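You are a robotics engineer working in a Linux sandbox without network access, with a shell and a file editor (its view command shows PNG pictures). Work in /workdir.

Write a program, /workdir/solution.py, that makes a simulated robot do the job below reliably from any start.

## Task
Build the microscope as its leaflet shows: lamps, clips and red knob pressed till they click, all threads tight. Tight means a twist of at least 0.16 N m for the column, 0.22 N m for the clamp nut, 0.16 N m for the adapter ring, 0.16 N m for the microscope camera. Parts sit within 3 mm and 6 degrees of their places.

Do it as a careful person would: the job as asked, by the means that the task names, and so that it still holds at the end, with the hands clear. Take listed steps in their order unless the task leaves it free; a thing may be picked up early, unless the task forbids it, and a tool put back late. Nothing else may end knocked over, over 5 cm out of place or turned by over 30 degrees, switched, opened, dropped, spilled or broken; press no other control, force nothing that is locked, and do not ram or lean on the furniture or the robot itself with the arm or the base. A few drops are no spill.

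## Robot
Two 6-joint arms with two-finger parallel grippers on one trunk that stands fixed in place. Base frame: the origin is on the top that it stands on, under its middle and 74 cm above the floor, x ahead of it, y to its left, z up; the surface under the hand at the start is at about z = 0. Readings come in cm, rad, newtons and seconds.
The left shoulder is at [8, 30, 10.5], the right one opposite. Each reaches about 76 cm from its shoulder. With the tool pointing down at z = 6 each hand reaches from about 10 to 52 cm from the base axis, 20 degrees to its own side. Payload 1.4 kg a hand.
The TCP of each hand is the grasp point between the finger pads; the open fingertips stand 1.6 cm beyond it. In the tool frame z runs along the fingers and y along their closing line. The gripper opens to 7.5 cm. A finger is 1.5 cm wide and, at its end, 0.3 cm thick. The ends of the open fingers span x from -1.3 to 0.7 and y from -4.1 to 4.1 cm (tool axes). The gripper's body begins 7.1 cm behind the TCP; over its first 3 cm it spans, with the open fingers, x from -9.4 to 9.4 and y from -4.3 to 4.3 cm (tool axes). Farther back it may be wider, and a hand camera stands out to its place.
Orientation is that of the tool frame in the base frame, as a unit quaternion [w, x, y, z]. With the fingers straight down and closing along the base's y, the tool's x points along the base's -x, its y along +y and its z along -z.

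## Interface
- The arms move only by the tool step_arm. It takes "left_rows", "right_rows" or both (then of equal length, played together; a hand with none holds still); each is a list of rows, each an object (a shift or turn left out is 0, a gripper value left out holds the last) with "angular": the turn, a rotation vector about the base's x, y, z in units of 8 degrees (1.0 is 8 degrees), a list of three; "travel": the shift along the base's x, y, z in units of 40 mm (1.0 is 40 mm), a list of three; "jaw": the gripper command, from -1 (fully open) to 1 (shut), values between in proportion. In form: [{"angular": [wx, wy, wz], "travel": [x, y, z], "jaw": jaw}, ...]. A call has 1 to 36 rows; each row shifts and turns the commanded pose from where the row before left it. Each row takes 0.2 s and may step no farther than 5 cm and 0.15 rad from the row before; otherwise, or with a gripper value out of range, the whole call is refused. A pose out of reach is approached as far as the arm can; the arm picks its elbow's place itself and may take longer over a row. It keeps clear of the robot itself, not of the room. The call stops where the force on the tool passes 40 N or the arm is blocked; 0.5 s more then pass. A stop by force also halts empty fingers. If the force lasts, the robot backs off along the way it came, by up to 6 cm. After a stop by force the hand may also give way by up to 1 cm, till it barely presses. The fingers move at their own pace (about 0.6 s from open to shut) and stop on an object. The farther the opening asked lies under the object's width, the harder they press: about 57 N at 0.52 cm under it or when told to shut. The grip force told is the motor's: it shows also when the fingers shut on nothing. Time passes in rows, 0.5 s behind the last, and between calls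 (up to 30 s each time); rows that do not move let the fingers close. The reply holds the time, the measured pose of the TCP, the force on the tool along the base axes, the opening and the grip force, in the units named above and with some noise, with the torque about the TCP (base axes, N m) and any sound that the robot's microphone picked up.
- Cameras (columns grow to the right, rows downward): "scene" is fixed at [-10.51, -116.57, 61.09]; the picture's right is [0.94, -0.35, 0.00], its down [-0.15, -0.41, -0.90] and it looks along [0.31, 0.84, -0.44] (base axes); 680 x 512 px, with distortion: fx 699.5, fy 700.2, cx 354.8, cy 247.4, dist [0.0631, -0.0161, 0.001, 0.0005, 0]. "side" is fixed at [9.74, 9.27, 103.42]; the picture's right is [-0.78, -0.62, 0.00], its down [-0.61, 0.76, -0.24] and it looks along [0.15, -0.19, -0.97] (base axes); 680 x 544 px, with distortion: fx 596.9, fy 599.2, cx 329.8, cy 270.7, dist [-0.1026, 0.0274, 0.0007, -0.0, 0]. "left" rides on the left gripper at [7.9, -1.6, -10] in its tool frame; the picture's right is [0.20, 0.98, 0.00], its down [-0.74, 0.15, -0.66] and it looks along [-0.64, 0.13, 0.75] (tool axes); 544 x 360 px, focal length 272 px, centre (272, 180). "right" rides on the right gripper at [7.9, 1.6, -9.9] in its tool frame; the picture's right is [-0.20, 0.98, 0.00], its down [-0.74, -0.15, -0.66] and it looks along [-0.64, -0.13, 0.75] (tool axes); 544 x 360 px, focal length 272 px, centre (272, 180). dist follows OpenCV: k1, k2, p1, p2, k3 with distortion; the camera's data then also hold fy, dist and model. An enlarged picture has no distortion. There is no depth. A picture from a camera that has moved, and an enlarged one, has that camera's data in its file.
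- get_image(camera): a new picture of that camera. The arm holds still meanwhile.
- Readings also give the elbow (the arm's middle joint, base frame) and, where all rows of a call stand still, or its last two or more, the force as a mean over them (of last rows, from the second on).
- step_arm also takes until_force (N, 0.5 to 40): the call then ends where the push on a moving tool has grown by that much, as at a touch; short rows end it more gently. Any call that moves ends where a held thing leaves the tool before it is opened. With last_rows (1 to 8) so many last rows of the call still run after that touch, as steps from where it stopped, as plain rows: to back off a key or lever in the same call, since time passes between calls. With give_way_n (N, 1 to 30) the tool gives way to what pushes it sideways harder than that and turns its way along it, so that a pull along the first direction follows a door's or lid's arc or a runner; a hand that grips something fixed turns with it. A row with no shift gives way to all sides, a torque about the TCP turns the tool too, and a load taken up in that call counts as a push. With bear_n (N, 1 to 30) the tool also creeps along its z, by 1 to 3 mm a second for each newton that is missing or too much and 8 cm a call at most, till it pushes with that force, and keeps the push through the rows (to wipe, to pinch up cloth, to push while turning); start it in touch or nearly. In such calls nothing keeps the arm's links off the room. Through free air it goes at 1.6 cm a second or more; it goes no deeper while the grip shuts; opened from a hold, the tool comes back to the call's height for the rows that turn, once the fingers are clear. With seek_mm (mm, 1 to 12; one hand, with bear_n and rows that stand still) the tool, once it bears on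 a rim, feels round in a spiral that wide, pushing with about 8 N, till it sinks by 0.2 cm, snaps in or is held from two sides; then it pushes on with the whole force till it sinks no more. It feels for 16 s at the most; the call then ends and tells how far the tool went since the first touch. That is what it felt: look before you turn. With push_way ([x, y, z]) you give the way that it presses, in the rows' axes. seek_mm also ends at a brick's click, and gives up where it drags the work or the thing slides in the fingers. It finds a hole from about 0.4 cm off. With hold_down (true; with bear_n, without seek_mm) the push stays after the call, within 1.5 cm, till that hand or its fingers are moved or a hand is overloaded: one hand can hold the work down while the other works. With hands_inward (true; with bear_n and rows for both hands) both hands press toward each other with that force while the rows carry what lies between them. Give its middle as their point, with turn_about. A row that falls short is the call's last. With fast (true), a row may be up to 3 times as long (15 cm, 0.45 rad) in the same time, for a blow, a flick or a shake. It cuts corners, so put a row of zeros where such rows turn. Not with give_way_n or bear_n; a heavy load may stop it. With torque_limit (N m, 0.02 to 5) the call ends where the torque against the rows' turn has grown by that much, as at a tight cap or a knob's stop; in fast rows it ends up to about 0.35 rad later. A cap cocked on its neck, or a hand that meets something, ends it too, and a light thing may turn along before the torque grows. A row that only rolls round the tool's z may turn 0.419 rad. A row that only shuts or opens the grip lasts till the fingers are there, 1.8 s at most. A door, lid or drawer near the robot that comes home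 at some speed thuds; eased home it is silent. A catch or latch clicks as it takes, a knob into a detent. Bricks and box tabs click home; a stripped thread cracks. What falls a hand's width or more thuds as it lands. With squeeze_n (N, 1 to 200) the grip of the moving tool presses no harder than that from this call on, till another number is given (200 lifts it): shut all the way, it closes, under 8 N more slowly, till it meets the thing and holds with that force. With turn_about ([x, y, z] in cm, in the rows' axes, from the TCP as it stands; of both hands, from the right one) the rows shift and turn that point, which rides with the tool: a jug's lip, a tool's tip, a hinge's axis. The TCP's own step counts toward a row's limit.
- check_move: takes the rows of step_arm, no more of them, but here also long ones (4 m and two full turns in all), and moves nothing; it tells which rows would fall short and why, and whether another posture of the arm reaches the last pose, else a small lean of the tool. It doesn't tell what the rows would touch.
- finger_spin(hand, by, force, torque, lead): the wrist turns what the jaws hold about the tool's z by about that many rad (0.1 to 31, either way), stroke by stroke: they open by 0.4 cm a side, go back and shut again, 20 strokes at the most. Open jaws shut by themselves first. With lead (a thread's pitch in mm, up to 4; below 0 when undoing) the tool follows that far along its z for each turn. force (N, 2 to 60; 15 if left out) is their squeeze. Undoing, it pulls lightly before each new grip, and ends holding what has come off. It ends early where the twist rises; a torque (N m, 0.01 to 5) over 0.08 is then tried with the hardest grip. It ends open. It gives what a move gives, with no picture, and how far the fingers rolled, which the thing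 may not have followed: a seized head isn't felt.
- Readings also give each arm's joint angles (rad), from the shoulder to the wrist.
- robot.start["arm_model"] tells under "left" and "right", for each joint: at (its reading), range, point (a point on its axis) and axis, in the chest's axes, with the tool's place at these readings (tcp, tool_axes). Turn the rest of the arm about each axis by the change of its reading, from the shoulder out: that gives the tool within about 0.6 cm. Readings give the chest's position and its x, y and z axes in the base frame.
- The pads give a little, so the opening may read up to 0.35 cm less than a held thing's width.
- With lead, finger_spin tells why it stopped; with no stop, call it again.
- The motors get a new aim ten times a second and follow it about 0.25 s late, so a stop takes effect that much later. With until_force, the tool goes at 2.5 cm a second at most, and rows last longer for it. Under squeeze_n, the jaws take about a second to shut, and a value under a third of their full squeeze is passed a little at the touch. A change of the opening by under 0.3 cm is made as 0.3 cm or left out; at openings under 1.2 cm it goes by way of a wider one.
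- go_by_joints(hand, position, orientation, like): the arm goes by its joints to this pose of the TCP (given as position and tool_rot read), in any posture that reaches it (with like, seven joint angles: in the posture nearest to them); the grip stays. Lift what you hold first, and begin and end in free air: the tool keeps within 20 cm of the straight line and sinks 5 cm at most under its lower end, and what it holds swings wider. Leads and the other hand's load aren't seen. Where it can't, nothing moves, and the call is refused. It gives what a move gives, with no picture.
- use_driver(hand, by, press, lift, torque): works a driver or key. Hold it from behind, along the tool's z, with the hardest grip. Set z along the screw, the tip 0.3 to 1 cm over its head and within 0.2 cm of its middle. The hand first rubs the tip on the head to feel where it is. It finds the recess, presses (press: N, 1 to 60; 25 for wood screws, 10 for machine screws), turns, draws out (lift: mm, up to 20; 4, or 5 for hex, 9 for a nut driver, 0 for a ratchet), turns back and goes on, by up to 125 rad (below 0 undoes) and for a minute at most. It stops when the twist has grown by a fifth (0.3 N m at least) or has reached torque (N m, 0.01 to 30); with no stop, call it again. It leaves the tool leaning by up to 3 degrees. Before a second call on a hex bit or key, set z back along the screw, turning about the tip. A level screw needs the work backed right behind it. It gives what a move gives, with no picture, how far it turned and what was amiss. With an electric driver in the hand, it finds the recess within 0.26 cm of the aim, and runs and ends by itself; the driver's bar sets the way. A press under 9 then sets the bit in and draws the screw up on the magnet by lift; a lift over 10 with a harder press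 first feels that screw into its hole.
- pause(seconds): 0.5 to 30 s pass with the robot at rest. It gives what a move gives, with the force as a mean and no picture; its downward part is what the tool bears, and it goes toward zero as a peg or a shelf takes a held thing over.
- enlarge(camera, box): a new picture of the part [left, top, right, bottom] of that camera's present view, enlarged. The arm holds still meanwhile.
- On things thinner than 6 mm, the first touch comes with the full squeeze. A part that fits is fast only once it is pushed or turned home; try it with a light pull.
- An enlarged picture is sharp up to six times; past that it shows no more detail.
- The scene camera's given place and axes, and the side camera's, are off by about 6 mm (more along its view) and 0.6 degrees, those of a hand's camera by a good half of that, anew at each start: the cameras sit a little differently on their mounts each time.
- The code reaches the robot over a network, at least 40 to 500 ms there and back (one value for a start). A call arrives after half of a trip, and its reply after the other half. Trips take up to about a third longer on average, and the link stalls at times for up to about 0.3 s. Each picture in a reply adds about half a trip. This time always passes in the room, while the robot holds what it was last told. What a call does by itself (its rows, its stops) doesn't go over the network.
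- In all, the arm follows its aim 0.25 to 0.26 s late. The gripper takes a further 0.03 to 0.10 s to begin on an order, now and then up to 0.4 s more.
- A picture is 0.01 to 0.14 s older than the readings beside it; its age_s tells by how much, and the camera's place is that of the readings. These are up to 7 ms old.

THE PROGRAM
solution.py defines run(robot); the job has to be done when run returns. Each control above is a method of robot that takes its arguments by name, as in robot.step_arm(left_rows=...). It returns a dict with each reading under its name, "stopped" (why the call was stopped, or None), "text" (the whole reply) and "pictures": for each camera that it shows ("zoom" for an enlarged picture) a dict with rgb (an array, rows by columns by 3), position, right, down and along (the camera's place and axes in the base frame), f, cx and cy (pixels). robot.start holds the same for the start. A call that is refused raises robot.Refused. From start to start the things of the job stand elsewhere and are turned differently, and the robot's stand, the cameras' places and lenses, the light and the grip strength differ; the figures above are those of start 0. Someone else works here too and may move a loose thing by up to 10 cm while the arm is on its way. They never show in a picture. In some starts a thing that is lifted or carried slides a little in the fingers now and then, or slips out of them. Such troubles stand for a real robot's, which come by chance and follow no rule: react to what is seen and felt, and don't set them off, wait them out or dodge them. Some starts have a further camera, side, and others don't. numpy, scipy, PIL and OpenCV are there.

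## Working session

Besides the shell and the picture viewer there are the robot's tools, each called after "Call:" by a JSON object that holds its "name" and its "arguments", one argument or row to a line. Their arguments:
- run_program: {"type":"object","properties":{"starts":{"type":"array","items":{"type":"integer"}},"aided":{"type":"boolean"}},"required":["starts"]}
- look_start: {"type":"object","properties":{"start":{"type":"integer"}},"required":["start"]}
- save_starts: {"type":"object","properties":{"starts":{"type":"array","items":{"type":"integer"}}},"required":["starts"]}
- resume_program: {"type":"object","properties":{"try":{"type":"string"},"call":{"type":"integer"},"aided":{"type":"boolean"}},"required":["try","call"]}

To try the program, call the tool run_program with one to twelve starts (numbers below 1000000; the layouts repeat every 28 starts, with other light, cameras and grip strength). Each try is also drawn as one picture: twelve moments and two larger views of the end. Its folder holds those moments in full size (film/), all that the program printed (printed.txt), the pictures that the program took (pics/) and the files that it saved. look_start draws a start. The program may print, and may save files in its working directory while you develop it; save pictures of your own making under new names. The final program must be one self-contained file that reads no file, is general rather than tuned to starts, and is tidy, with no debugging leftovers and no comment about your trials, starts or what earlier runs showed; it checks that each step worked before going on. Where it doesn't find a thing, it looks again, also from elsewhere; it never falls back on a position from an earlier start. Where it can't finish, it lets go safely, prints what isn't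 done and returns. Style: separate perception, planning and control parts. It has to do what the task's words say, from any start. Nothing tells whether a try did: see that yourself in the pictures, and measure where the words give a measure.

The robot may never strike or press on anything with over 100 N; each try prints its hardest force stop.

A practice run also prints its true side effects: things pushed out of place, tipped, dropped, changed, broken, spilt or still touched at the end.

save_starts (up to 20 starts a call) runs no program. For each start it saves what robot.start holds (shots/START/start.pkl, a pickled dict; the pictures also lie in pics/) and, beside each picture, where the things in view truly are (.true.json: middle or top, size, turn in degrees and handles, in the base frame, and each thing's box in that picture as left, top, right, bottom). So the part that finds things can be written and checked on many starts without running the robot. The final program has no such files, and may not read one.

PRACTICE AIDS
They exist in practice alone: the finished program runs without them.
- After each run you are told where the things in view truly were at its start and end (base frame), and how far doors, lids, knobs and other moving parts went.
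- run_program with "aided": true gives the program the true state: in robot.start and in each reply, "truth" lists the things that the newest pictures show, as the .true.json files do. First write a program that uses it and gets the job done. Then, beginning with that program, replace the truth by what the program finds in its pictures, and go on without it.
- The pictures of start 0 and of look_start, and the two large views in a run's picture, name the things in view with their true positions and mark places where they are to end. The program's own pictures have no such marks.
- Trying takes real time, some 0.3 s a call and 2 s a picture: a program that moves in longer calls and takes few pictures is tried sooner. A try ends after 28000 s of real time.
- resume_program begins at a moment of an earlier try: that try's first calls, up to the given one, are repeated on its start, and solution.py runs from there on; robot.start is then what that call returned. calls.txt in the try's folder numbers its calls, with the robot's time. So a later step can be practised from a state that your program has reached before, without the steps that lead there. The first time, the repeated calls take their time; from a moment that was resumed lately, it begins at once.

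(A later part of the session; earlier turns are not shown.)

```bash
cd /workdir && cat src/a_geometry.py src/b_solids.py src/c_kit.py
```

```text
import re
from copy import copy
from functools import lru_cache

import cv2
import numpy as np
from scipy.sparse.csgraph import dijkstra
from scipy.spatial import ConvexHull, cKDTree
from scipy.spatial.transform import Rotation

# =====================================================================================
# Geometry.  Lengths in cm, angles in rad; a pose is a 4 x 4 matrix.
# =====================================================================================

EX, EY, EZ = np.eye(3)
DEG = np.pi / 180


def unit(v):
    v = np.asarray(v, float)
    return v / (np.linalg.norm(v, axis=-1, keepdims=True) + 1e-12)


def rot(v):
    """Rotation matrix of a rotation vector."""
    return cv2.Rodrigues(np.asarray(v, float).reshape(3, 1))[0]


def rotvec(m):
    return Rotation.from_matrix(m[:3, :3]).as_rotvec()


def pose(position=(0, 0, 0), turn=None):
    t = np.eye(4)
    t[:3, 3] = position
    if turn is not None:
        t[:3, :3] = turn
    return t


def upright(x, y, z=0.0, yaw=0.0):
    return pose((x, y, z), rot(EZ * yaw))


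def inv(t):
    return pose(-t[:3, :3].T @ t[:3, 3], t[:3, :3].T)


def apply(t, points):
    return np.asarray(points, float) @ t[:3, :3].T + t[:3, 3]


def shifted(t, by):
    return pose(t[:3, 3] + by, t[:3, :3])


def turned(t, turn, about):
    """The pose t after a turn (rotation vector) about a point."""
    r = rot(turn)
    return pose(about + r @ (t[:3, 3] - about), r @ t[:3, :3])


def twist(x):
    """The pose of a small shift x[:3] and turn x[3:]."""
    return pose(x[:3], rot(x[3:]))


def untwist(t):
    return np.r_[t[:3, 3], rotvec(t)]


def carry(t):
    """The 6 x 6 matrix that takes a twist out of the frame t."""
    r, (x, y, z) = t[:3, :3], t[:3, 3]
    return np.block([[r, np.array([[0, -z, y], [z, 0, -x], [-y, x, 0]]) @ r], [np.zeros((3, 3)), r]])


def frame_along(a, b):
    """A frame at a whose z points to b."""
    z = unit(np.subtract(b, a))
    x = unit(np.cross(EY if abs(z[1]) < 0.9 else EX, z))
    return pose(a, np.array([x, np.cross(z, x), z]).T)


def blend(a, b, s):
    return pose(a[:3, 3] + s * (b[:3, 3] - a[:3, 3]),
                rot(s * rotvec(b[:3, :3] @ a[:3, :3].T)) @ a[:3, :3])


def gap(a, b):
    """Distance and angle between two poses."""
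    return np.linalg.norm(a[:3, 3] - b[:3, 3]), np.linalg.norm(rotvec(a[:3, :3] @ b[:3, :3].T))


def yaw_of(t):
    return np.arctan2(t[1, 0], t[0, 0])


def tilt_of(t):
    return np.arccos(np.clip(t[2, 2], -1, 1))


def wrap(a, period=2 * np.pi):
    return (a + period / 2) % period - period / 2


def tool_turn(heading, lean=0.0, roll=0.0):
    """Tool axes with the fingers down, leaning toward the heading, the camera on the near side."""
    return rot(EZ * heading) @ rot(EY * (np.pi - lean)) @ rot(EZ * roll)


# =====================================================================================
# Arm kinematics.  Joints: base, shoulder, elbow, wrist pitch, wrist yaw, wrist roll.
# =====================================================================================

SIDE = {"left": 1.0, "right": -1.0}
OTHER = {"left": "right", "right": "left"}
JOINT_LOW = np.array([-2.583, -1.536, 0.035, -1.536, 0.035, -2.059])
JOINT_HIGH = np.array([3.019, 2.059, 3.054, 1.536, 3.107, 2.059])
SHOULDER_OUT, SHOULDER_UP, UPPER_ARM, WRIST_LINK = 2.0, 10.5, 26.4, 7.4
FOREARM, FOREARM_BEND = np.hypot(24.5, 6.0), np.arctan2(6.0, 24.5)
TCP_FROM_WRIST = np.array([4.4, 0.0, 16.63])


def arm_foot(hand):
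    return np.array([6.0, 30.0 * SIDE[hand], 0.0])


def chain(hand, q):
    """Tool pose, and a point on each joint's axis and the axis itself."""
    s = -SIDE[hand]
    plane = rot(EZ * s * q[0])
    out, across = plane[:, 0], plane[:, 1]

    def along(angle):
        return out * np.sin(angle) + EZ * np.cos(angle)

    shoulder = arm_foot(hand) + SHOULDER_OUT * out + SHOULDER_UP * EZ
    elbow = shoulder + UPPER_ARM * along(q[1])
    wrist = elbow + FOREARM * along(q[1] + q[2] - FOREARM_BEND)
    pitch = q[1] + q[2] + q[3]
    knuckle = wrist + WRIST_LINK * along(pitch)
    r5 = plane @ rot(EY * pitch) @ rot(EX * s * (q[4] - np.pi / 2))
    r6 = r5 @ rot(EZ * s * q[5])
    points = np.array([arm_foot(hand), shoulder, elbow, wrist, knuckle, knuckle])
    axes = np.array([s * EZ, across, across, across, s * r5[:, 0], s * r5[:, 2]])
    return pose(knuckle + r6 @ TCP_FROM_WRIST, r6), points, axes


def joints_for(hand, tool):
    """Joint angles for a tool pose, or None where the arm is too short."""
    s = -SIDE[hand]
    r = tool[:3, :3]
    knuckle = tool[:3, 3] - r @ TCP_FROM_WRIST - arm_foot(hand)
    heading = np.arctan2(knuckle[1], knuckle[0])
    m = rot(-EZ * heading) @ r
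    pitch = np.arctan2(m[0, 2], m[2, 2]) % (2 * np.pi)
    swing = -np.arcsin(np.clip(m[1, 2], -1, 1))
    roll = np.arctan2(m[1, 0], m[1, 1])
    out = np.hypot(knuckle[0], knuckle[1]) - SHOULDER_OUT - WRIST_LINK * np.sin(pitch)
    up = knuckle[2] - SHOULDER_UP - WRIST_LINK * np.cos(pitch)
    c = (out * out + up * up - UPPER_ARM ** 2 - FOREARM ** 2) / (2 * UPPER_ARM * FOREARM)
    if abs(c) >= 1:
        return None
    bend = np.arccos(c)
    shoulder = np.arctan2(out, up) - np.arctan2(FOREARM * np.sin(bend), UPPER_ARM + FOREARM * c)
    elbow = bend + FOREARM_BEND
    return np.array([s * heading, shoulder, elbow, pitch - shoulder - elbow, np.pi / 2 + s * swing, s * roll])


def joint_room(q):
    """How far the joints are from their ends."""
    return -1.0 if q is None else min((q - JOINT_LOW).min(), (JOINT_HIGH - q).min())


def gravity_torques(hand, q):
    """The torque (N m) that the arm's weight puts on each joint."""
    tool, points, axes = chain(hand, q)
    middles = np.array([(points[1] + points[2]) / 2, (points[2] + points[3]) / 2, points[3], points[4],
                        points[4] + 5 * tool[:3, 2]])
    weights = np.array([1.2, 1.0, 0.45, 0.4, 0.6])[:, None] * 0.0981
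    return np.array([axes[j] @ np.cross((weights * (middles - points[j]))[max(j - 1, 0):].sum(0), -EZ)
                     for j in range(6)])


def weight_torques(hand, q):
    """The torque (N m) on each joint from a weight of one newton at the TCP."""
    tool, points, axes = chain(hand, q)
    return (axes * np.cross(tool[:3, 3] - points, -EZ)).sum(1) / 100
from a_geometry import *

# =====================================================================================
# Solids: what parts and hands are made of.  Each can be hit by rays, tells its
# distance from points, and lists the edges that an eye at some place would see.
# =====================================================================================

BLACK, SLATE, WHITE, STEEL = (58, 58, 58), (78, 80, 84), (222, 217, 203), (178, 180, 178)
RED, BLUE, BRASS, WOOD = (205, 70, 55), (50, 120, 200), (200, 160, 50), (178, 152, 122)


class Solid:
    def moved(self, place):
        twin = copy(self)
        twin.frame, twin.middle = place @ self.frame, apply(place, self.middle)
        return twin


class Lathe(Solid):
    """A turned solid.  Its profile (r, z) runs outward, up and inward again."""

    def __init__(self, profile, colour, at=(0, 0, 0), turn=None, paint=None):
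        self.frame = pose(at, turn)
        self.profile = p = np.array(profile, float)
        self.start, self.step = p[:-1], np.diff(p, axis=0)
        self.normal = unit(self.step[:, ::-1] * (1, -1))
        self.colour = np.array([(paint or {}).get(i, colour) for i in range(len(p) - 1)], float)
        low, high = p[:, 1].min(), p[:, 1].max()
        self.middle = apply(self.frame, (0, 0, (low + high) / 2))
        self.reach = np.hypot(p[:, 0].max(), (high - low) / 2)

    def hit(self, eye, rays):
        """Length along each ray to the surface, and the normal and colour there."""
        r0, z0 = self.start.T[:, :, None]
        dr, dz = self.step.T[:, :, None]
        dz = np.where(np.abs(dz) < 1e-3, 1e-3, dz)
        slope = dr / dz
        level = r0 + slope * (eye[2] - z0)
        a = rays[:, 0] ** 2 + rays[:, 1] ** 2 - (slope * rays[:, 2]) ** 2
        b = rays[:, :2] @ eye[:2] - level * slope * rays[:, 2]
        c = eye[0] ** 2 + eye[1] ** 2 - level ** 2
        with np.errstate(invalid="ignore", divide="ignore"):
            root = np.sqrt(b * b - a * c)
            t = np.stack([(-b - root) / a, (-b + root) / a])
            s = (eye[2] + t * rays[:, 2] - z0) / dz
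            t = np.where((s >= 0) & (s <= 1) & (t > 0), t, np.inf).min(0)
        face, t = t.argmin(0), t.min(0)
        outward = unit((eye + np.where(np.isfinite(t), t, 0)[:, None] * rays)[:, :2])
        return t, np.c_[outward * self.normal[face, :1], self.normal[face, 1]], self.colour[face]

    def distance(self, points):
        p = np.c_[np.hypot(points[:, 0], points[:, 1]), points[:, 2]][:, None] - self.start
        s = np.clip((p * self.step).sum(2) / (self.step ** 2).sum(1), 0, 1)
        d = np.linalg.norm(p - s[..., None] * self.step, axis=2).min(1)
        with np.errstate(invalid="ignore", divide="ignore"):
            s = p[..., 1] / self.step[:, 1]
            crossings = ((p[..., 1] > 0) != (p[..., 1] > self.step[:, 1])) & (s * self.step[:, 0] > p[..., 0])
        return np.where(crossings.sum(1) % 2 == 1, -d, d)

    def edges(self, eye, spacing):
        """Points on rims and outlines, and the edges' directions there."""
        points, tangents = [], []
        for r, z in np.unique(self.profile[self.profile[:, 0] > 0.05], axis=0):
            count = int(np.clip(2 * np.pi * r / spacing, 8, 400))
            a = (np.arange(count) + 0.5) * 2 * np.pi / count
            points.append(np.c_[r * np.cos(a), r * np.sin(a), np.full(count, z)])
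            tangents.append(np.c_[-np.sin(a), np.cos(a), np.zeros(count)])
        away, bearing = np.hypot(eye[0], eye[1]), np.arctan2(eye[1], eye[0])
        for (r, z), (dr, dz), (nr, nz) in zip(self.start, self.step, self.normal):
            c = (r - nz / nr * (eye[2] - z)) / (away + 1e-9) if nr > 0.2 else 2.0
            count = int(round(np.hypot(dr, dz) / spacing))
            if abs(c) < 1 and count:
                s = (np.arange(count) + 0.5) / count
                for a in (bearing - np.arccos(c), bearing + np.arccos(c)):
                    out = np.array([np.cos(a), np.sin(a), 0])
                    points.append(np.outer(r + s * dr, out) + np.outer(z + s * dz, EZ))
                    tangents.append(np.tile(unit(dr * out + dz * EZ), (count, 1)))
        return np.vstack(points), np.vstack(tangents)

    def skin(self, spacing):
        """Points all over the surface."""
        points = []
        for start, step in zip(self.start, self.step):
            for s in np.linspace(0, 1, 2 + int(np.hypot(*step) / spacing)):
                r, z = start + s * step
                a = np.linspace(0, 2 * np.pi, 1 + int(np.ceil(2 * np.pi * r / spacing)), endpoint=False)
                points.append(np.c_[r * np.cos(a), r * np.sin(a), np.full(len(a), z)])
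        return np.vstack(points)


class Hull(Solid):
    """A convex solid with flat faces."""

    def __init__(self, corners, colour):
        self.frame = np.eye(4)
        self.corners = corners = np.array(corners, float)
        hull = ConvexHull(corners)
        self.triangles = corners[hull.simplices]
        self.planes = np.unique(hull.equations.round(6), axis=0)
        self.colour = np.array(colour, float)
        self.middle = (corners.min(0) + corners.max(0)) / 2
        self.reach = np.linalg.norm(corners - self.middle, axis=1).max()
        normals = hull.equations[:, :3]
        self.lines = [(*corners[np.delete(hull.simplices[i], k)], normals[i], normals[j])
                      for i, beside in enumerate(hull.neighbors) for k, j in enumerate(beside)
                      if j > i and normals[i] @ normals[j] < 0.99999]

    def hit(self, eye, rays):
        slope = self.planes[:, :3] @ rays.T
        t = -(self.planes @ np.r_[eye, 1])[:, None] / np.where(np.abs(slope) < 1e-12, 1e-12, slope)
        enter = np.where(slope <= -1e-12, t, -np.inf)
        face, enter, leave = enter.argmax(0), enter.max(0), np.where(slope > -1e-12, t, np.inf).min(0)
        return (np.where((enter < leave) & (enter > 0), enter, np.inf), self.planes[face, :3],
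                np.tile(self.colour, (len(rays), 1)))

    def distance(self, points):
        return (points @ self.planes[:, :3].T + self.planes[:, 3]).max(1)

    def edges(self, eye, spacing):
        points, tangents = [np.zeros((0, 3))], [np.zeros((0, 3))]
        for a, b, first, second in self.lines:
            facing = int(first @ (eye - a) > 0) + int(second @ (eye - a) > 0)
            count = int(np.linalg.norm(b - a) / spacing + 0.7)
            if count and (facing == 1 or facing == 2 and first @ second < 0.8):
                points.append(a + np.outer((np.arange(count) + 0.5) / count, b - a))
                tangents.append(np.tile(unit(b - a), (count, 1)))
        return np.vstack(points), np.vstack(tangents)

    def skin(self, spacing):
        points = []
        for a, b, c in self.triangles:
            n = 1 + int(max(np.linalg.norm(b - a), np.linalg.norm(c - a), np.linalg.norm(c - b)) / spacing * 1.5)
            points += [a + (b - a) * i / n + (c - a) * j / n for i in range(n + 1) for j in range(n + 1 - i)]
        points = np.array(points)
        first = np.unique(np.round(points / spacing), axis=0, return_index=True)[1]
        return np.vstack([self.corners, points[first]])


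def box(x, y, z, colour):
    return Hull([(a, b, c) for a in x for b in y for c in z], colour)


def slab(x, y, z, corner, colour, bevel=0.0):
    """A box with rounded upright edges."""
    arc = np.linspace(0, np.pi / 2, 5)
    levels = [(z[0], corner), (z[1] - bevel, corner), (z[1], corner - bevel)][:3 if bevel else 2]
    return Hull([(a + sa * (r * np.cos(t) - corner), b + sb * (r * np.sin(t) - corner), c)
                 for a, sa in zip(x, (-1, 1)) for b, sb in zip(y, (-1, 1)) for t in arc for c, r in levels], colour)


def rod(radius, z, colour, at=(0, 0), bevel=0.0):
    top = [(radius, z[1] - bevel), (radius - bevel, z[1])] if bevel else [(radius, z[1])]
    return Lathe([(0, z[0]), (radius, z[0]), *top, (0, z[1])], colour, (*at, 0))


def tube(bore, radius, z, colour, at=(0, 0), bevel=0.0):
    top = [(bore + bevel, z[1]), (bore, z[1] - bevel)] if bevel else [(bore, z[1])]
    return Lathe([(bore, z[0]), (radius, z[0]), (radius, z[1]), *top, (bore, z[0])], colour, (*at, 0))


def wire(a, b, radius, colour):
    length, frame = np.linalg.norm(np.subtract(b, a)), frame_along(a, b)
    return Lathe([(0, 0), (radius, 0), (radius, length), (0, length)], colour, a, frame[:3, :3])


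class Shape:
    """Solids that move together."""

    def __init__(self, *solids):
        self.solids = solids
        middles = np.array([s.middle for s in solids])
        reaches = np.array([s.reach for s in solids])[:, None]
        self.middle = ((middles - reaches).min(0) + (middles + reaches).max(0)) / 2
        self.reach = (np.linalg.norm(middles - self.middle, axis=1) + reaches[:, 0]).max()
        self.skins = {}

    def skin(self, spacing=0.5):
        if spacing not in self.skins:
            points = np.vstack([apply(s.frame, s.skin(spacing)) for s in self.solids])
            self.skins[spacing] = points[np.unique(np.round(points / spacing * 2), axis=0, return_index=True)[1]]
        return self.skins[spacing]

    def distance(self, place, points, limit):
        """Least distance from the points; anything beyond the limit is told as the limit."""
        points = points[np.linalg.norm(points - apply(place, self.middle), axis=1) < self.reach + limit]
        points, least = apply(inv(place), points), limit
        for solid in self.solids if len(points) else ():
            near = points[np.linalg.norm(points - solid.middle, axis=1) < solid.reach + least]
            if len(near):
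                least = min(least, solid.distance(apply(inv(solid.frame), near)).min())
        return least

    def edges(self, place, eye, spacing):
        points, tangents = [], []
        for solid in self.solids:
            p, t = solid.edges(apply(inv(place @ solid.frame), eye), spacing)
            points.append(apply(solid.frame, p))
            tangents.append(t @ solid.frame[:3, :3].T)
        return np.vstack(points), np.vstack(tangents)


def cast(things, eye, rays):
    """Follow unit rays into (shape, place) pairs: length, index of the thing hit (or -1), lit colour."""
    length, which, colour = np.full(len(rays), np.inf), np.full(len(rays), -1), np.zeros((len(rays), 3))

    def toward(middle, reach, among):
        offset = middle - eye
        slack = offset @ offset - reach * reach
        return among if slack <= 0 else among[rays[among] @ offset > np.sqrt(slack)]

    for index, (shape, place) in enumerate(things):
        bundle = toward(apply(place, shape.middle), shape.reach, np.arange(len(rays)))
        for solid in shape.solids if len(bundle) else ():
            some = toward(apply(place, solid.middle), solid.reach, bundle)
            if len(some):
                frame = place @ solid.frame
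                t, normal, paint = solid.hit(apply(inv(frame), eye), rays[some] @ frame[:3, :3])
                nearer = t < length[some]
                light = 0.62 + 0.38 * (normal[nearer] @ frame[2, :3])
                some = some[nearer]
                length[some], which[some], colour[some] = t[nearer], index, paint[nearer] * light[:, None]
    return length, which, colour


def share_seen(eye, points, things):
    """The part of some points that no thing hides from an eye."""
    depth = np.linalg.norm(points - eye, axis=1)
    return (cast(things, eye, (points - eye) / depth[:, None])[0] > depth - 0.3).mean()
from b_solids import *

# =====================================================================================
# The kit.  Each part's origin is where its main axis meets its seat; z is up, and
# seen from the front of the microscope x points right and y away.
# =====================================================================================

COLUMN_AT, STAGE_AT, KNOB_AT = (0.0, 7.5), (0.0, -2.5), (5.8, -8.5)
CLIPS_AT, LAMPS_AT = ((-2.2, 1.8), (2.2, 1.8)), ((-5.8, 4.2), (5.8, 4.2))
TRAY_LAMPS, TRAY_CLIPS = ((-7.25, 2.25), (-2.5, 2.25)), ((2.5, 3.25), (7.0, 3.25))
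TRAY_WASHER, TRAY_PLATE, TRAY_MONITOR, TRAY_COLUMN = (-6.2, -5.4), (2.0, -7.0), (3.0, 8.4), (-7.15, 8.1)
ARM_LENGTH = 10.0

SHAPES = {
    "base": Shape(
        slab((-8, 8), (-11, 11), (0.48, 2.0), 1.49, WHITE, 0.18),
        tube(3.05, 3.57, (2.0, 2.3), SLATE, STAGE_AT, 0.14),
        rod(1.7, (2.0, 2.58), STEEL, COLUMN_AT, 0.05), rod(0.48, (2.58, 4.05), STEEL, COLUMN_AT, 0.1),
        rod(0.8, (2.0, 2.28), STEEL, KNOB_AT), rod(0.3, (2.28, 3.32), STEEL, KNOB_AT, 0.12),
        *[tube(0.32, 0.8, (2.0, 3.19), BLACK, at, 0.12) for at in LAMPS_AT],
        *[tube(0.22, 0.6, (2.0, 2.87), STEEL, at, 0.1) for at in CLIPS_AT]),
    "tray": Shape(
        slab((-9.5, 9.5), (-10, 10), (0, 0.6), 0.3, WOOD),
        *[tube(0.35, 0.8, (0.6, 1.9), WOOD, at) for at in TRAY_LAMPS],
        *[tube(0.25, 0.59, (0.6, 1.6), WOOD, at) for at in TRAY_CLIPS],
        rod(1.05, (0.6, 1.5), WOOD, TRAY_WASHER), rod(2.1, (0.6, 1.5), WOOD, TRAY_PLATE)),
    "knob": Shape(rod(1.11, (0, 1.67), RED, bevel=0.14)),
    "plate": Shape(rod(2.99, (0, 0.56), BLACK)),
    "clip": Shape(
        rod(0.58, (0, 1.24), STEEL, bevel=0.1), rod(0.2, (-0.7, 0), STEEL),
        Hull([(x, y, z + dz) for x in (-0.36, 0.36) for y, z in ((-0.4, 0.17), (-4.19, -0.12)) for dz in (-0.01, 0)],
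             STEEL)),
    "lamp": Shape(
        rod(0.74, (0, 2.4), BLACK, bevel=0.14), rod(0.3, (-1.0, 0), BRASS), rod(0.26, (2.4, 4.61), BLACK),
        wire((0, 0, 4.61), (0, -0.3, 5.02), 0.26, BLACK), wire((0, -0.3, 5.02), (0, -1.0, 5.31), 0.26, BLACK),
        Lathe([(0, 0), (0.45, 0), (0.74, 0.29), (0.74, 1.98), (0.6, 1.98), (0, 1.98)], BLACK, (0, -1.0, 5.31),
              rot(EX * 120 * DEG), paint={4: WHITE})),
    "column": Shape(Lathe([(0, 0), (1.41, 0), (1.41, 4.97), (1.0, 4.97), (1.0, 18.0), (0.77, 18.27), (0.39, 18.27),
                           (0.39, 19.88), (0.29, 19.98), (0, 19.98)], STEEL)),
    "collar": Shape(tube(1.05, 1.78, (0, 1.18), BLUE)),
    "lamp bracket": Shape(
        tube(1.04, 1.7, (0, 1.96), SLATE), box((-1.0, 1.0), (-6.8, -1.4), (0, 1.12), SLATE),
        Lathe([(2.28, 0), (3.3, 0), (3.3, 0.95), (3.0, 0.95), (2.86, 0.78), (2.86, 0.28), (2.28, 0.28), (2.28, 0)],
              SLATE, (0, -ARM_LENGTH, 0))),
    "spacer": Shape(tube(1.04, 1.5, (0, 4.47), BLACK)),
    "ring light": Shape(Lathe([(1.5, 0), (2.8, 0), (2.8, 2.19), (2.5, 2.19), (2.1, 2.19), (1.8, 2.19), (1.5, 1.88),
                               (1.5, 0)], WHITE, paint={3: BLACK})),
    "focus arm": Shape(
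        tube(1.04, 1.8, (0, 3.96), WHITE), box((-1.48, 1.48), (-7.75, -1.55), (0, 2.93), WHITE),
        tube(1.94, 2.6, (0, 2.96), WHITE, (0, -ARM_LENGTH), 0.17),
        *[Lathe([(0, 1.48), (1.31, 1.48), (1.31, 2.65), (1.16, 2.8), (0, 2.8)], BLACK, (0, -4.5, 1.48),
                rot(EY * s * np.pi / 2)) for s in (-1, 1)]),
    "screen bracket": Shape(
        tube(1.04, 1.7, (0, 1.56), BLACK), box((1.3, 15.43), (-1.15, 1.15), (0, 0.66), BLACK),
        *[box((3.5, 15.43), y, (0.66, 1.76), BLACK) for y in ((-1.15, -0.74), (0.74, 1.15))],
        *[box(x, (-1.15, 1.15), (0.66, 1.76), BLACK) for x in ((3.5, 3.92), (15.02, 15.43))]),
    "washer": Shape(tube(0.45, 1.5, (0, 0.28), BRASS)),
    "nut": Shape(Lathe([(0, 0), (1.19, 0), (1.19, 0.8), (1.8, 0.8), (1.8, 2.08), (1.6, 2.28), (0, 2.28)], BLACK)),
    "lens": Shape(Lathe([(0, 0), (1.5, 0), (1.5, 1.0), (1.9, 1.42), (1.9, 1.86), (1.9, 2.08), (1.9, 5.97), (2.2, 5.97),
                         (2.2, 6.48), (1.71, 6.48), (1.71, 8.89), (1.21, 8.89), (1.21, 9.34), (1.09, 9.46),
                         (0.9, 9.46), (0, 9.46)], BLACK,
                        paint={4: BRASS, 6: STEEL, 7: STEEL, 8: STEEL, 11: STEEL, 12: STEEL, 13: STEEL})),
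    "adapter": Shape(Lathe([(0, 0), (1.8, 0), (1.8, 1.78), (1.21, 1.78), (1.21, 2.23), (1.09, 2.35), (0.9, 2.35),
                            (0, 2.35)], STEEL, paint={6: BLACK})),
    "camera": Shape(
        rod(1.58, (0, 0.95), BLACK), slab((-2.32, 2.32), (-2.32, 2.32), (0.95, 4.18), 0.3, BLUE),
        *[box((-1.7, 1.7), (0.6 * k - 0.11, 0.6 * k + 0.11), (4.18, 4.2), BLACK) for k in np.arange(-2.5, 3)]),
    "monitor": Shape(box((-5.45, 5.45), (-0.7, 0.7), (0, 7.15), STEEL),
                     box((-4.98, 4.98), (-0.72, -0.7), (1.75, 6.75), BLACK)),
}


# How the parts on the tray stand on it, and how the others lie on the table: yaw and its range either way.
ON_TRAY = {
    "plate": upright(*TRAY_PLATE, 1.5), "washer": upright(*TRAY_WASHER, 1.5), "column": upright(*TRAY_COLUMN, 0.6),
    "monitor": upright(*TRAY_MONITOR, 0.8),
    **{f"lamp {i + 1}": upright(*at, 1.9) for i, at in enumerate(TRAY_LAMPS)},
    **{f"clip {i + 1}": upright(*at, 1.6) for i, at in enumerate(TRAY_CLIPS)}}
ON_TABLE = {"base": (-90, 24), "tray": (-90, 24), "focus arm": (-90, 30), "lamp bracket": (-90, 30),
            "screen bracket": (-90, 36), "ring light": (0, 0), "lens": (0, 0), "camera": (0, 87), "collar": (0, 0),
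            "knob": (0, 0), "spacer": (0, 0), "nut": (0, 0), "adapter": (0, 0)}
SHAPES["full tray"] = Shape(*SHAPES["tray"].solids, *[
    solid.moved(ON_TRAY[name]) for name in ("plate", "washer", "lamp 1", "lamp 2")
    for solid in SHAPES[name.rstrip(" 12")].solids])


def kind(name):
    return name.rstrip(" 12")


def shape_of(name):
    return SHAPES[kind(name)]


# =====================================================================================
# The robot's own shape.  Hand parts are in the tool frame.
# =====================================================================================

OPEN = 7.5
FINGER_TIP = [(0.61, 0, 1.44), (0.61, 0.29, 1.44), (-0.57, 0, 1.44), (-0.57, 0.29, 1.44)]
FINGER_WAIST = [(0.5, 0.04, -0.84), (0.5, 0.73, -0.84), (-2.53, 0.04, -0.84), (-2.53, 0.45, -0.84)]
FINGER_ROOT = [(0.71, 0.38, -5.7), (0.71, 2.49, -5.7), (-7.17, 0.44, -5.7), (-7.17, 1.68, -5.7)]
CAMERA_MOUNT = {
    "left": pose((7.896, -1.64, -10.035), Rotation.from_matrix(np.transpose(
        [(0.203, 0.9792, 0), (-0.7385, 0.1531, -0.6566), (-0.643, 0.1332, 0.7542)])).as_matrix()),
    "right": pose((7.901, 1.629, -9.914), Rotation.from_matrix(np.transpose(
        [(-0.2027, 0.9792, 0), (-0.7385, -0.1529, -0.6567), (-0.6431, -0.1331, 0.7542)])).as_matrix())}
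LINK_RADIUS = 3.6


def camera_stalk(hand):
    return np.array([(-1.6, -0.5 * SIDE[hand], -13.0), (8.9, -1.8 * SIDE[hand], -11.1)])


@lru_cache(64)
def fingers_shape(opening):
    return Shape(*[Hull((np.array(corners) + (0, opening / 2, 0)) * (1, side, 1), BLACK) for side in (-1, 1)
                   for corners in (FINGER_TIP + FINGER_WAIST, FINGER_WAIST + FINGER_ROOT)])


@lru_cache(64)
def palm_shape(opening):
    half = max(4.7, opening / 2 + 2.6)
    return Shape(box((-9.4, 0.9), (-half, half), (-8.5, -5.3), BLACK), rod(2.9, (-19.5, -8.5), BLACK, (-4.4, 0)),
                 box((-9.4, -7.3), (-2, 2), (-11.5, -8.5), BLACK))


@lru_cache(2)
def camera_shape(hand):
    root, end = camera_stalk(hand)
    return Shape(wire(root, end, 0.7, BLACK), wire(end - (1.5, 0, 0), end + (1.5, 0, 0), 1.8, BLACK))


@lru_cache(8)
def link_shape(length):
    return Shape(rod(LINK_RADIUS, (-3, length + 3), BLACK))


def link_things(hand, q):
    """The links of an arm as (shape, place) pairs."""
    points = chain(hand, q)[1][:5]
    return [(link_shape(round(np.linalg.norm(b - a))), frame_along(a, b)) for a, b in zip(points, points[1:])]
```

```bash
cd /workdir && cat src/d_sight.py src/e_belief.py
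```

```text
from c_kit import *

# =====================================================================================
# Perception, part 1: pictures, and shapes fitted to their edges.
# =====================================================================================


class View:
    """One picture of a hand's camera."""

    def __init__(self, picture, hand, camera, hidden_by=()):
        self.rgb, self.hand, self.camera, self.hidden_by = picture["rgb"], hand, camera, list(hidden_by)
        self.f, self.centre = float(picture["f"]), np.array([picture["cx"], picture["cy"]]) - 0.5
        self.size = np.array(self.rgb.shape[1::-1])
        self.tone = cv2.GaussianBlur(np.log(self.rgb.astype(np.float32) + 25), (0, 0), 0.8)
        self.level = cv2.GaussianBlur(self.rgb.astype(np.float32) / 255, (0, 0), 0.7)

    def reduced(self, times):
        small = cv2.resize(self.rgb, None, fx=1 / times, fy=1 / times, interpolation=cv2.INTER_AREA)
        cx, cy = (self.centre + 0.5) / times
        return View(dict(rgb=small, f=self.f / times, cx=cx, cy=cy), self.hand, self.camera, self.hidden_by)

    def project(self, points):
        c = apply(inv(self.camera), points)
        return self.centre + self.f * c[..., :2] / np.maximum(c[..., 2:], 1e-3)

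    def rays(self, pixels):
        return unit(np.c_[(pixels - self.centre) / self.f, np.ones(len(pixels))]) @ self.camera[:3, :3].T

    def inside(self, pixels, margin=2):
        return ((pixels > margin) & (pixels < self.size - 1 - margin)).all(-1)

    def sample(self, pixels, image=None):
        image = self.tone if image is None else image
        flat = pixels.reshape(-1, 2).astype(np.float32)
        padded = np.vstack([flat, np.zeros((-len(flat) % 1024 or 1024, 2), np.float32)]).reshape(-1, 1024, 2)
        values = cv2.remap(image, padded, None, cv2.INTER_LINEAR, borderMode=cv2.BORDER_REPLICATE)
        return values.reshape(padded.size // 2, -1)[:len(flat)].reshape(*pixels.shape[:-1], values[0, 0].size)

    def motion(self, place, points):
        """How the pixels of a thing's points move with a twist of the thing: (point, 2, 6)."""
        local = inv(self.camera) @ place
        c = apply(local, points)
        slope = np.zeros((len(c), 2, 3))
        slope[:, 0, 0] = slope[:, 1, 1] = 1
        slope[:, :, 2] = -c[:, :2] / c[:, 2:]
        slope = (slope * self.f / c[:, 2, None, None]) @ local[:3, :3]
        return np.concatenate([slope, np.cross(points[:, None], slope)], axis=2)

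    def pixel_size(self, point):
        """The length that a pixel spans at a point."""
        return max(apply(inv(self.camera), point)[2], 5.0) / self.f


class Outline:
    """The edges of a shape that should show in a view, with the colour step expected at each."""

    def __init__(self, view, shape, place, around=(), most=300, rim_only=False):
        eye, scale = view.camera[:3, 3], view.pixel_size(apply(place, shape.middle))
        points, tangents = shape.edges(place, eye, 3.0 * scale)
        keep = np.flatnonzero(view.inside(view.project(apply(place, points)), 4))
        keep = keep[thinned(len(keep), 3 * most)]
        points, tangents = points[keep], tangents[keep]
        world = apply(place, points)
        pixels = view.project(world)
        normals = unit(view.project(world + 0.01 * tangents @ place[:3, :3].T) - pixels)[:, ::-1] * (1, -1)
        probes = np.vstack([pixels + k * normals for k in (0, -1.2, 1.2, -2.6, 2.6)])
        things = [(shape, place), *around, *view.hidden_by]
        length, which, colour = (a.reshape(5, len(points), *a.shape[1:]) for a in cast(things, eye, view.rays(probes)))
        depth = np.linalg.norm(world - eye, axis=1)
        covered = (which[1:] > 0) & (length[1:] < depth - 0.3 - 6 * scale)
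        seen = (length[0] > depth - 0.06 - 2 * scale) & ~covered.any(0)
        tone = np.log(colour + 25)
        step = tone[2] - tone[1]
        steady = (np.abs(tone[3] - tone[1]).max(1) < 0.12) & (np.abs(tone[4] - tone[2]).max(1) < 0.12)
        free = (which[1] < 0) != (which[2] < 0)
        dark = np.where((which[1] < 0)[:, None], colour[2], colour[1]).max(1) < 90
        step[free] = np.where(dark[free, None], np.where(which[1, free] < 0, -0.5, 0.5)[:, None], 0)
        strength = np.linalg.norm(step, axis=1)
        jump = np.abs(np.minimum(length[1], 1e3) - np.minimum(length[2], 1e3)) > 0.6 + 12 * scale
        plain = free if rim_only else free | (strength > 0.2) | jump & (strength > 0.1)
        keep = np.flatnonzero(seen & steady & plain)
        keep = keep[thinned(len(keep), most)]
        self.view, self.points, self.normals = view, points[keep], normals[keep]
        self.firm = (free | (np.abs(colour[2] - colour[1]).max(1) > 40))[keep]
        self.step = np.where((strength[keep] > 0.45)[:, None], unit(step[keep]), 0)

    def strength(self, change):
        return np.where(self.step.any(1), np.maximum((change * self.step).sum(-1), 0), np.linalg.norm(change, axis=-1))

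    def response(self, pixels, width=1.0):
        """How well, from 0 to 1, the picture shows each edge at these pixels (..., edge, 2), give or take a width."""
        across = 0.8 * width * self.normals
        change = self.strength(self.view.sample(pixels + across) - self.view.sample(pixels - across))
        return np.minimum(change / (0.2 * width ** 0.3), 1)

    def match(self, pixels, span):
        """For each edge the offset along its normal of the likeliest step in the picture (nan if none)."""
        offsets = np.arange(-np.ceil(span) - 1, np.ceil(span) + 1.01, 0.5)
        spots = pixels + offsets[:, None, None] * self.normals
        along, level = self.normals[:, ::-1] * (1, -1), self.view.level
        r = self.strength(sum(self.view.sample(spots + k * along + 0.8 * self.normals, level)
                              - self.view.sample(spots + k * along - 0.8 * self.normals, level) for k in (-1, 0, 1)) / 3)
        peak = (r[1:-1] >= r[:-2]) & (r[1:-1] > r[2:]) & (r[1:-1] > 0.022)
        near = np.exp(-0.5 * (offsets[1:-1, None] / (0.6 * span + 0.5)) ** 2)
        merit = np.where(peak, np.sqrt(np.minimum(r[1:-1], 0.25)) * near, 0)
        best, column = merit.argmax(0) + 1, np.arange(len(pixels))
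        a, b, c = r[best - 1, column], r[best, column], r[best + 1, column]
        found = offsets[best] + 0.25 * (a - c) / np.minimum(a - 2 * b + c, -1e-9)
        return np.where(merit.max(0) > 0, found, np.nan)


def thinned(count, most):
    return np.linspace(0, count - 1, min(count, most)).astype(int)


class Fit:
    """A shape's place as a picture shows it, starting from a guess and the guess's covariance.

    place is the result, information and pull its weight and gradient as twists of the shape, share the part
    of its edges that were found, and surprise how far it lies from the guess in standard deviations."""

    def __init__(self, view, shape, guess, doubt, around=(), rim_only=False):
        self.view, self.place, self.share, self.count, self.surprise = view, guess, 0.0, 0, 0.0
        scale = view.pixel_size(apply(guess, shape.middle))
        self.tolerance = max(1.0, 0.04 / scale)
        left = self.hunt(shape, doubt, around, rim_only)
        outline = Outline(view, shape, self.place, around, 150, rim_only)
        if len(outline.points) < 12:
            return
        weight = np.linalg.inv(doubt + 1e-9 * np.eye(6))
        slopes = np.einsum("ni,nij->nj", outline.normals, view.motion(self.place, outline.points))
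        span = min(2.5 * np.sqrt(np.einsum("ni,ij,nj->n", slopes, left, slopes).max()), 14)
        for span in np.geomspace(max(span, 3 * self.tolerance), 2 * self.tolerance, 3 if span < 7 else 5):
            outline = Outline(view, shape, self.place, around, 300, rim_only)
            if len(outline.points) < 12:
                return
            offsets = outline.match(view.project(apply(self.place, outline.points)), span)
            slopes = np.einsum("ni,nij->nj", outline.normals, view.motion(self.place, outline.points))
            found, offsets = np.isfinite(offsets), np.nan_to_num(offsets)
            away, x = untwist(inv(guess) @ self.place), np.zeros(6)
            for width in (0.6, 0.4, 0.3, 0.3):
                w = found / (1 + ((offsets - slopes @ x) / (width * span)) ** 2) ** 2 / (0.45 * span) ** 2
                self.information = slopes.T @ (slopes * w[:, None])
                x = np.linalg.solve(self.information + weight, slopes.T @ (w * offsets) - weight @ away)
            self.place, misses = self.place @ twist(x), offsets - slopes @ x
        self.pull, self.count = slopes.T @ (w * misses), len(misses)
        self.share = np.average(found & (np.abs(misses) < self.tolerance), weights=0.2 + 0.8 * outline.firm)
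        self.surprise = np.sqrt((away + x) @ weight @ (away + x))
        self.blur(shape, scale)

    def hunt(self, shape, doubt, around, rim_only):
        """Try the outline at the places that the doubt allows, from coarse to fine; tells the doubt that is left."""
        for _ in range(4):
            values, vectors = np.linalg.eigh(doubt)
            root = vectors * np.sqrt(np.maximum(values, 0))
            outline = Outline(self.view, shape, self.place, around, 100, rim_only)
            if len(outline.points) < 12:
                break
            slopes = np.einsum("ni,nij->nj", outline.normals, self.view.motion(self.place, outline.points)) @ root
            _, gains, ways = np.linalg.svd(slopes / np.sqrt(len(slopes)), full_matrices=False)
            if gains[0] < 1.3 * self.tolerance:
                break
            step = 1.3
            while np.prod(1 + 2 * np.floor(3.2 * gains / step)) > 9000:
                step *= 1.15
            counts = np.floor(3.2 * gains / step)
            grid = np.stack(np.meshgrid(*[np.arange(-n, n + 1) * step / gain for n, gain in zip(counts, gains + 1e-9)]), -1)
            grid = grid.reshape(-1, 6)[(grid.reshape(-1, 6) ** 2).sum(1) < 13]
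            twists = grid @ ways @ root.T
            turns = Rotation.from_rotvec(twists[:, 3:]).as_matrix()
            pixels = self.view.project(apply(self.place, outline.points @ turns.transpose(0, 2, 1) + twists[:, None, :3]))
            merit = outline.response(pixels, max(1.0, 0.55 * step)).mean(1) - 0.008 * (grid ** 2).sum(1)
            self.place = self.place @ twist(twists[merit.argmax()])
            root = root @ ways.T * np.minimum(1, 0.6 * step / (gains + 1e-9))
            doubt = root @ root.T
        return doubt

    def blur(self, shape, scale):
        """Allow for errors that all edges share: those of the shape's measures and of the picture's sharpness."""
        sight = shape.middle - apply(inv(self.place), self.view.camera[:3, 3])
        slack = np.hypot(0.012, 0.12 * scale)
        floor = np.diag(np.repeat([slack, 1.3 * slack / shape.reach], 3) ** 2)
        floor[:3, :3] += np.outer(sight, sight) * (1.3 * slack / shape.reach) ** 2
        about = carry(pose(shape.middle))
        soften = np.linalg.inv(np.eye(6) + self.information @ about @ floor @ about.T)
        self.information, self.pull = soften @ self.information, soften @ self.pull
from d_sight import *

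# =====================================================================================
# Perception, part 2: one Kalman filter over the arms' errors and the places of things.
# =====================================================================================


def spread(shift, turn):
    """Covariance of a twist from standard deviations (cm, degrees), each one number or three."""
    return np.diag(np.r_[np.broadcast_to(shift, 3), np.broadcast_to(turn, 3) * DEG] ** 2)


class ArmError:
    """True joint angles less read ones: offsets, sag under weight, play, and a rest that drifts with posture."""

    DRIFT = np.array([0.05, 0.05, 0.05, 0.08, 0.08, 0.08]) * DEG
    DOUBT = np.r_[np.array([1.2, 1.5, 1.5, 2.0, 2.0, 2.0, 0.1, 0.15, 0.5, 0.5, 0.1, 0.05, 0.05]) * DEG, DRIFT]
    FREE_JOINTS = [0, 4, 5]

    def __init__(self, hand):
        self.hand, self.q, self.side_of_play = hand, None, np.zeros(6)
        self.x = np.zeros(len(self.DOUBT))

    def terms(self, q):
        eye = np.eye(6)
        return np.c_[eye, np.diag(gravity_torques(self.hand, q))[:, 1:5],
                     np.diag(-self.side_of_play)[:, self.FREE_JOINTS], eye]

    def true_joints(self, q=None):
        q = self.q if q is None else q
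        return q + self.terms(q) @ self.x

    def read_joints(self, true):
        q = true - self.terms(true) @ self.x
        return true - self.terms(q) @ self.x

    def slopes(self):
        _, points, axes = chain(self.hand, self.true_joints())
        return np.c_[np.cross(points, axes), axes].T @ self.terms(self.q)


class Belief:
    """Frames hang on each other, on the table (None) or on a wrist (the hand's name)."""

    def __init__(self):
        self.cov, self.slots = np.zeros((0, 0)), {}
        self.local, self.parent = {}, {}
        self.errors = {hand: ArmError(hand) for hand in SIDE}
        self.opening = dict.fromkeys(SIDE, OPEN)
        for hand in SIDE:
            self.renew(hand, np.diag(ArmError.DOUBT ** 2))
            self.put(hand + " fingers", np.eye(4), spread(0.04, 0.1), hand)
            self.put(hand + " eye", CAMERA_MOUNT[hand], spread((0.19, 0.19, 0.42), 0.25), hand)

    def renew(self, name, cov):
        if name not in self.slots:
            self.slots[name] = slice(len(self.cov), len(self.cov) + len(cov))
            self.cov = np.pad(self.cov, (0, len(cov)))
        slot = self.slots[name]
        self.cov[slot], self.cov[:, slot] = 0, 0
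        self.cov[slot, slot] = cov

    def put(self, name, local, doubt, parent=None):
        """Set a frame afresh on its parent."""
        self.renew(name, doubt)
        self.local[name], self.parent[name] = local, parent

    def hang(self, name, parent):
        """Hang a frame on another parent where it is."""
        change = self.slopes(name, parent)
        self.local[name], self.parent[name] = inv(self.place(parent)) @ self.place(name), parent
        slot = self.slots[name]
        self.cov[slot] = change @ self.cov
        self.cov[:, slot] = self.cov @ change.T

    def loosen(self, name, doubt):
        self.cov[self.slots[name], self.slots[name]] += doubt

    def forget(self, name):
        self.local.pop(name, None)

    def knows(self, name):
        return name in self.local

    def names(self):
        return [name for name in self.local if kind(name) in SHAPES]

    def root(self, name):
        """The thing on the table, or the hand, that a frame hangs on in the end."""
        while name not in SIDE and self.parent[name] is not None:
            name = self.parent[name]
        return name

    def held(self, hand):
        return [name for name in self.names() if self.root(name) == hand]

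    def things(self, leave_out=()):
        return [(shape_of(name), self.place(name)) for name in self.names() if name not in leave_out]

    def hand_things(self, hand, tool=None, opening=None):
        tool = self.place(hand + " fingers") if tool is None else tool
        opening = round(self.opening[hand] if opening is None else opening, 1)
        return [(fingers_shape(opening), tool), (palm_shape(opening), tool)]

    def arm_things(self, hand, q=None):
        q = self.errors[hand].true_joints() if q is None else q
        tool = chain(hand, q)[0]
        return [*self.hand_things(hand, tool), (camera_shape(hand), tool), *link_things(hand, q)]

    def place(self, name):
        if name is None:
            return np.eye(4)
        if name in SIDE:
            return chain(name, self.errors[name].true_joints())[0]
        return self.place(self.parent[name]) @ self.local[name]

    def world_slopes(self, name):
        slopes = np.zeros((6, len(self.cov)))
        while name is not None and name not in SIDE:
            slopes[:, self.slots[name]] = carry(self.place(name))
            name = self.parent[name]
        if name is not None:
            slopes[:, self.slots[name]] = self.errors[name].slopes()
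        return slopes

    def slopes(self, name, seen_from):
        """How the state moves a frame against another one, as a twist of the first."""
        return carry(inv(self.place(name))) @ (self.world_slopes(name) - self.world_slopes(seen_from))

    def doubt(self, name, seen_from):
        slopes = self.slopes(name, seen_from)
        return slopes @ self.cov @ slopes.T

    def read_joints(self, hand, q):
        error = self.errors[hand]
        if error.q is not None and np.abs(q - error.q).max() < 0.0015:
            return
        if error.q is not None:
            error.side_of_play = np.clip(error.side_of_play + (q - error.q) / (0.15 * DEG), -1, 1)
            kept = np.exp(-np.abs(q - error.q) / 0.25 - np.abs(q - error.q).max() / 0.6)
            rows = np.arange(self.slots[hand].stop - 6, self.slots[hand].stop)
            error.x[-6:] *= kept
            self.cov[rows] *= kept[:, None]
            self.cov[:, rows] *= kept
            self.cov[rows, rows] += (1 - kept ** 2) * ArmError.DRIFT ** 2 + (q != error.q) * 0.0003 ** 2
        error.q = q

    def shift(self, x):
        for name, slot in self.slots.items():
            if name in SIDE:
                self.errors[name].x += x[slot]
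            elif name in self.local:
                self.local[name] = self.local[name] @ twist(x[slot])

    def fuse(self, name, seen_from, relative, information, pull=np.zeros(6)):
        """Take in a measurement of a frame's place in another frame."""
        total = np.zeros(len(self.cov))
        for _ in range(3):
            slopes = self.slopes(name, seen_from)
            miss = untwist(inv(self.place(name)) @ self.place(seen_from) @ relative) + slopes @ total
            gain = self.cov @ slopes.T @ np.linalg.inv(np.eye(6) + information @ slopes @ self.cov @ slopes.T)
            step = gain @ (information @ miss + pull) - total
            self.shift(step)
            total += step
        self.cov = self.cov - gain @ information @ slopes @ self.cov
        self.cov = (self.cov + self.cov.T) / 2
```

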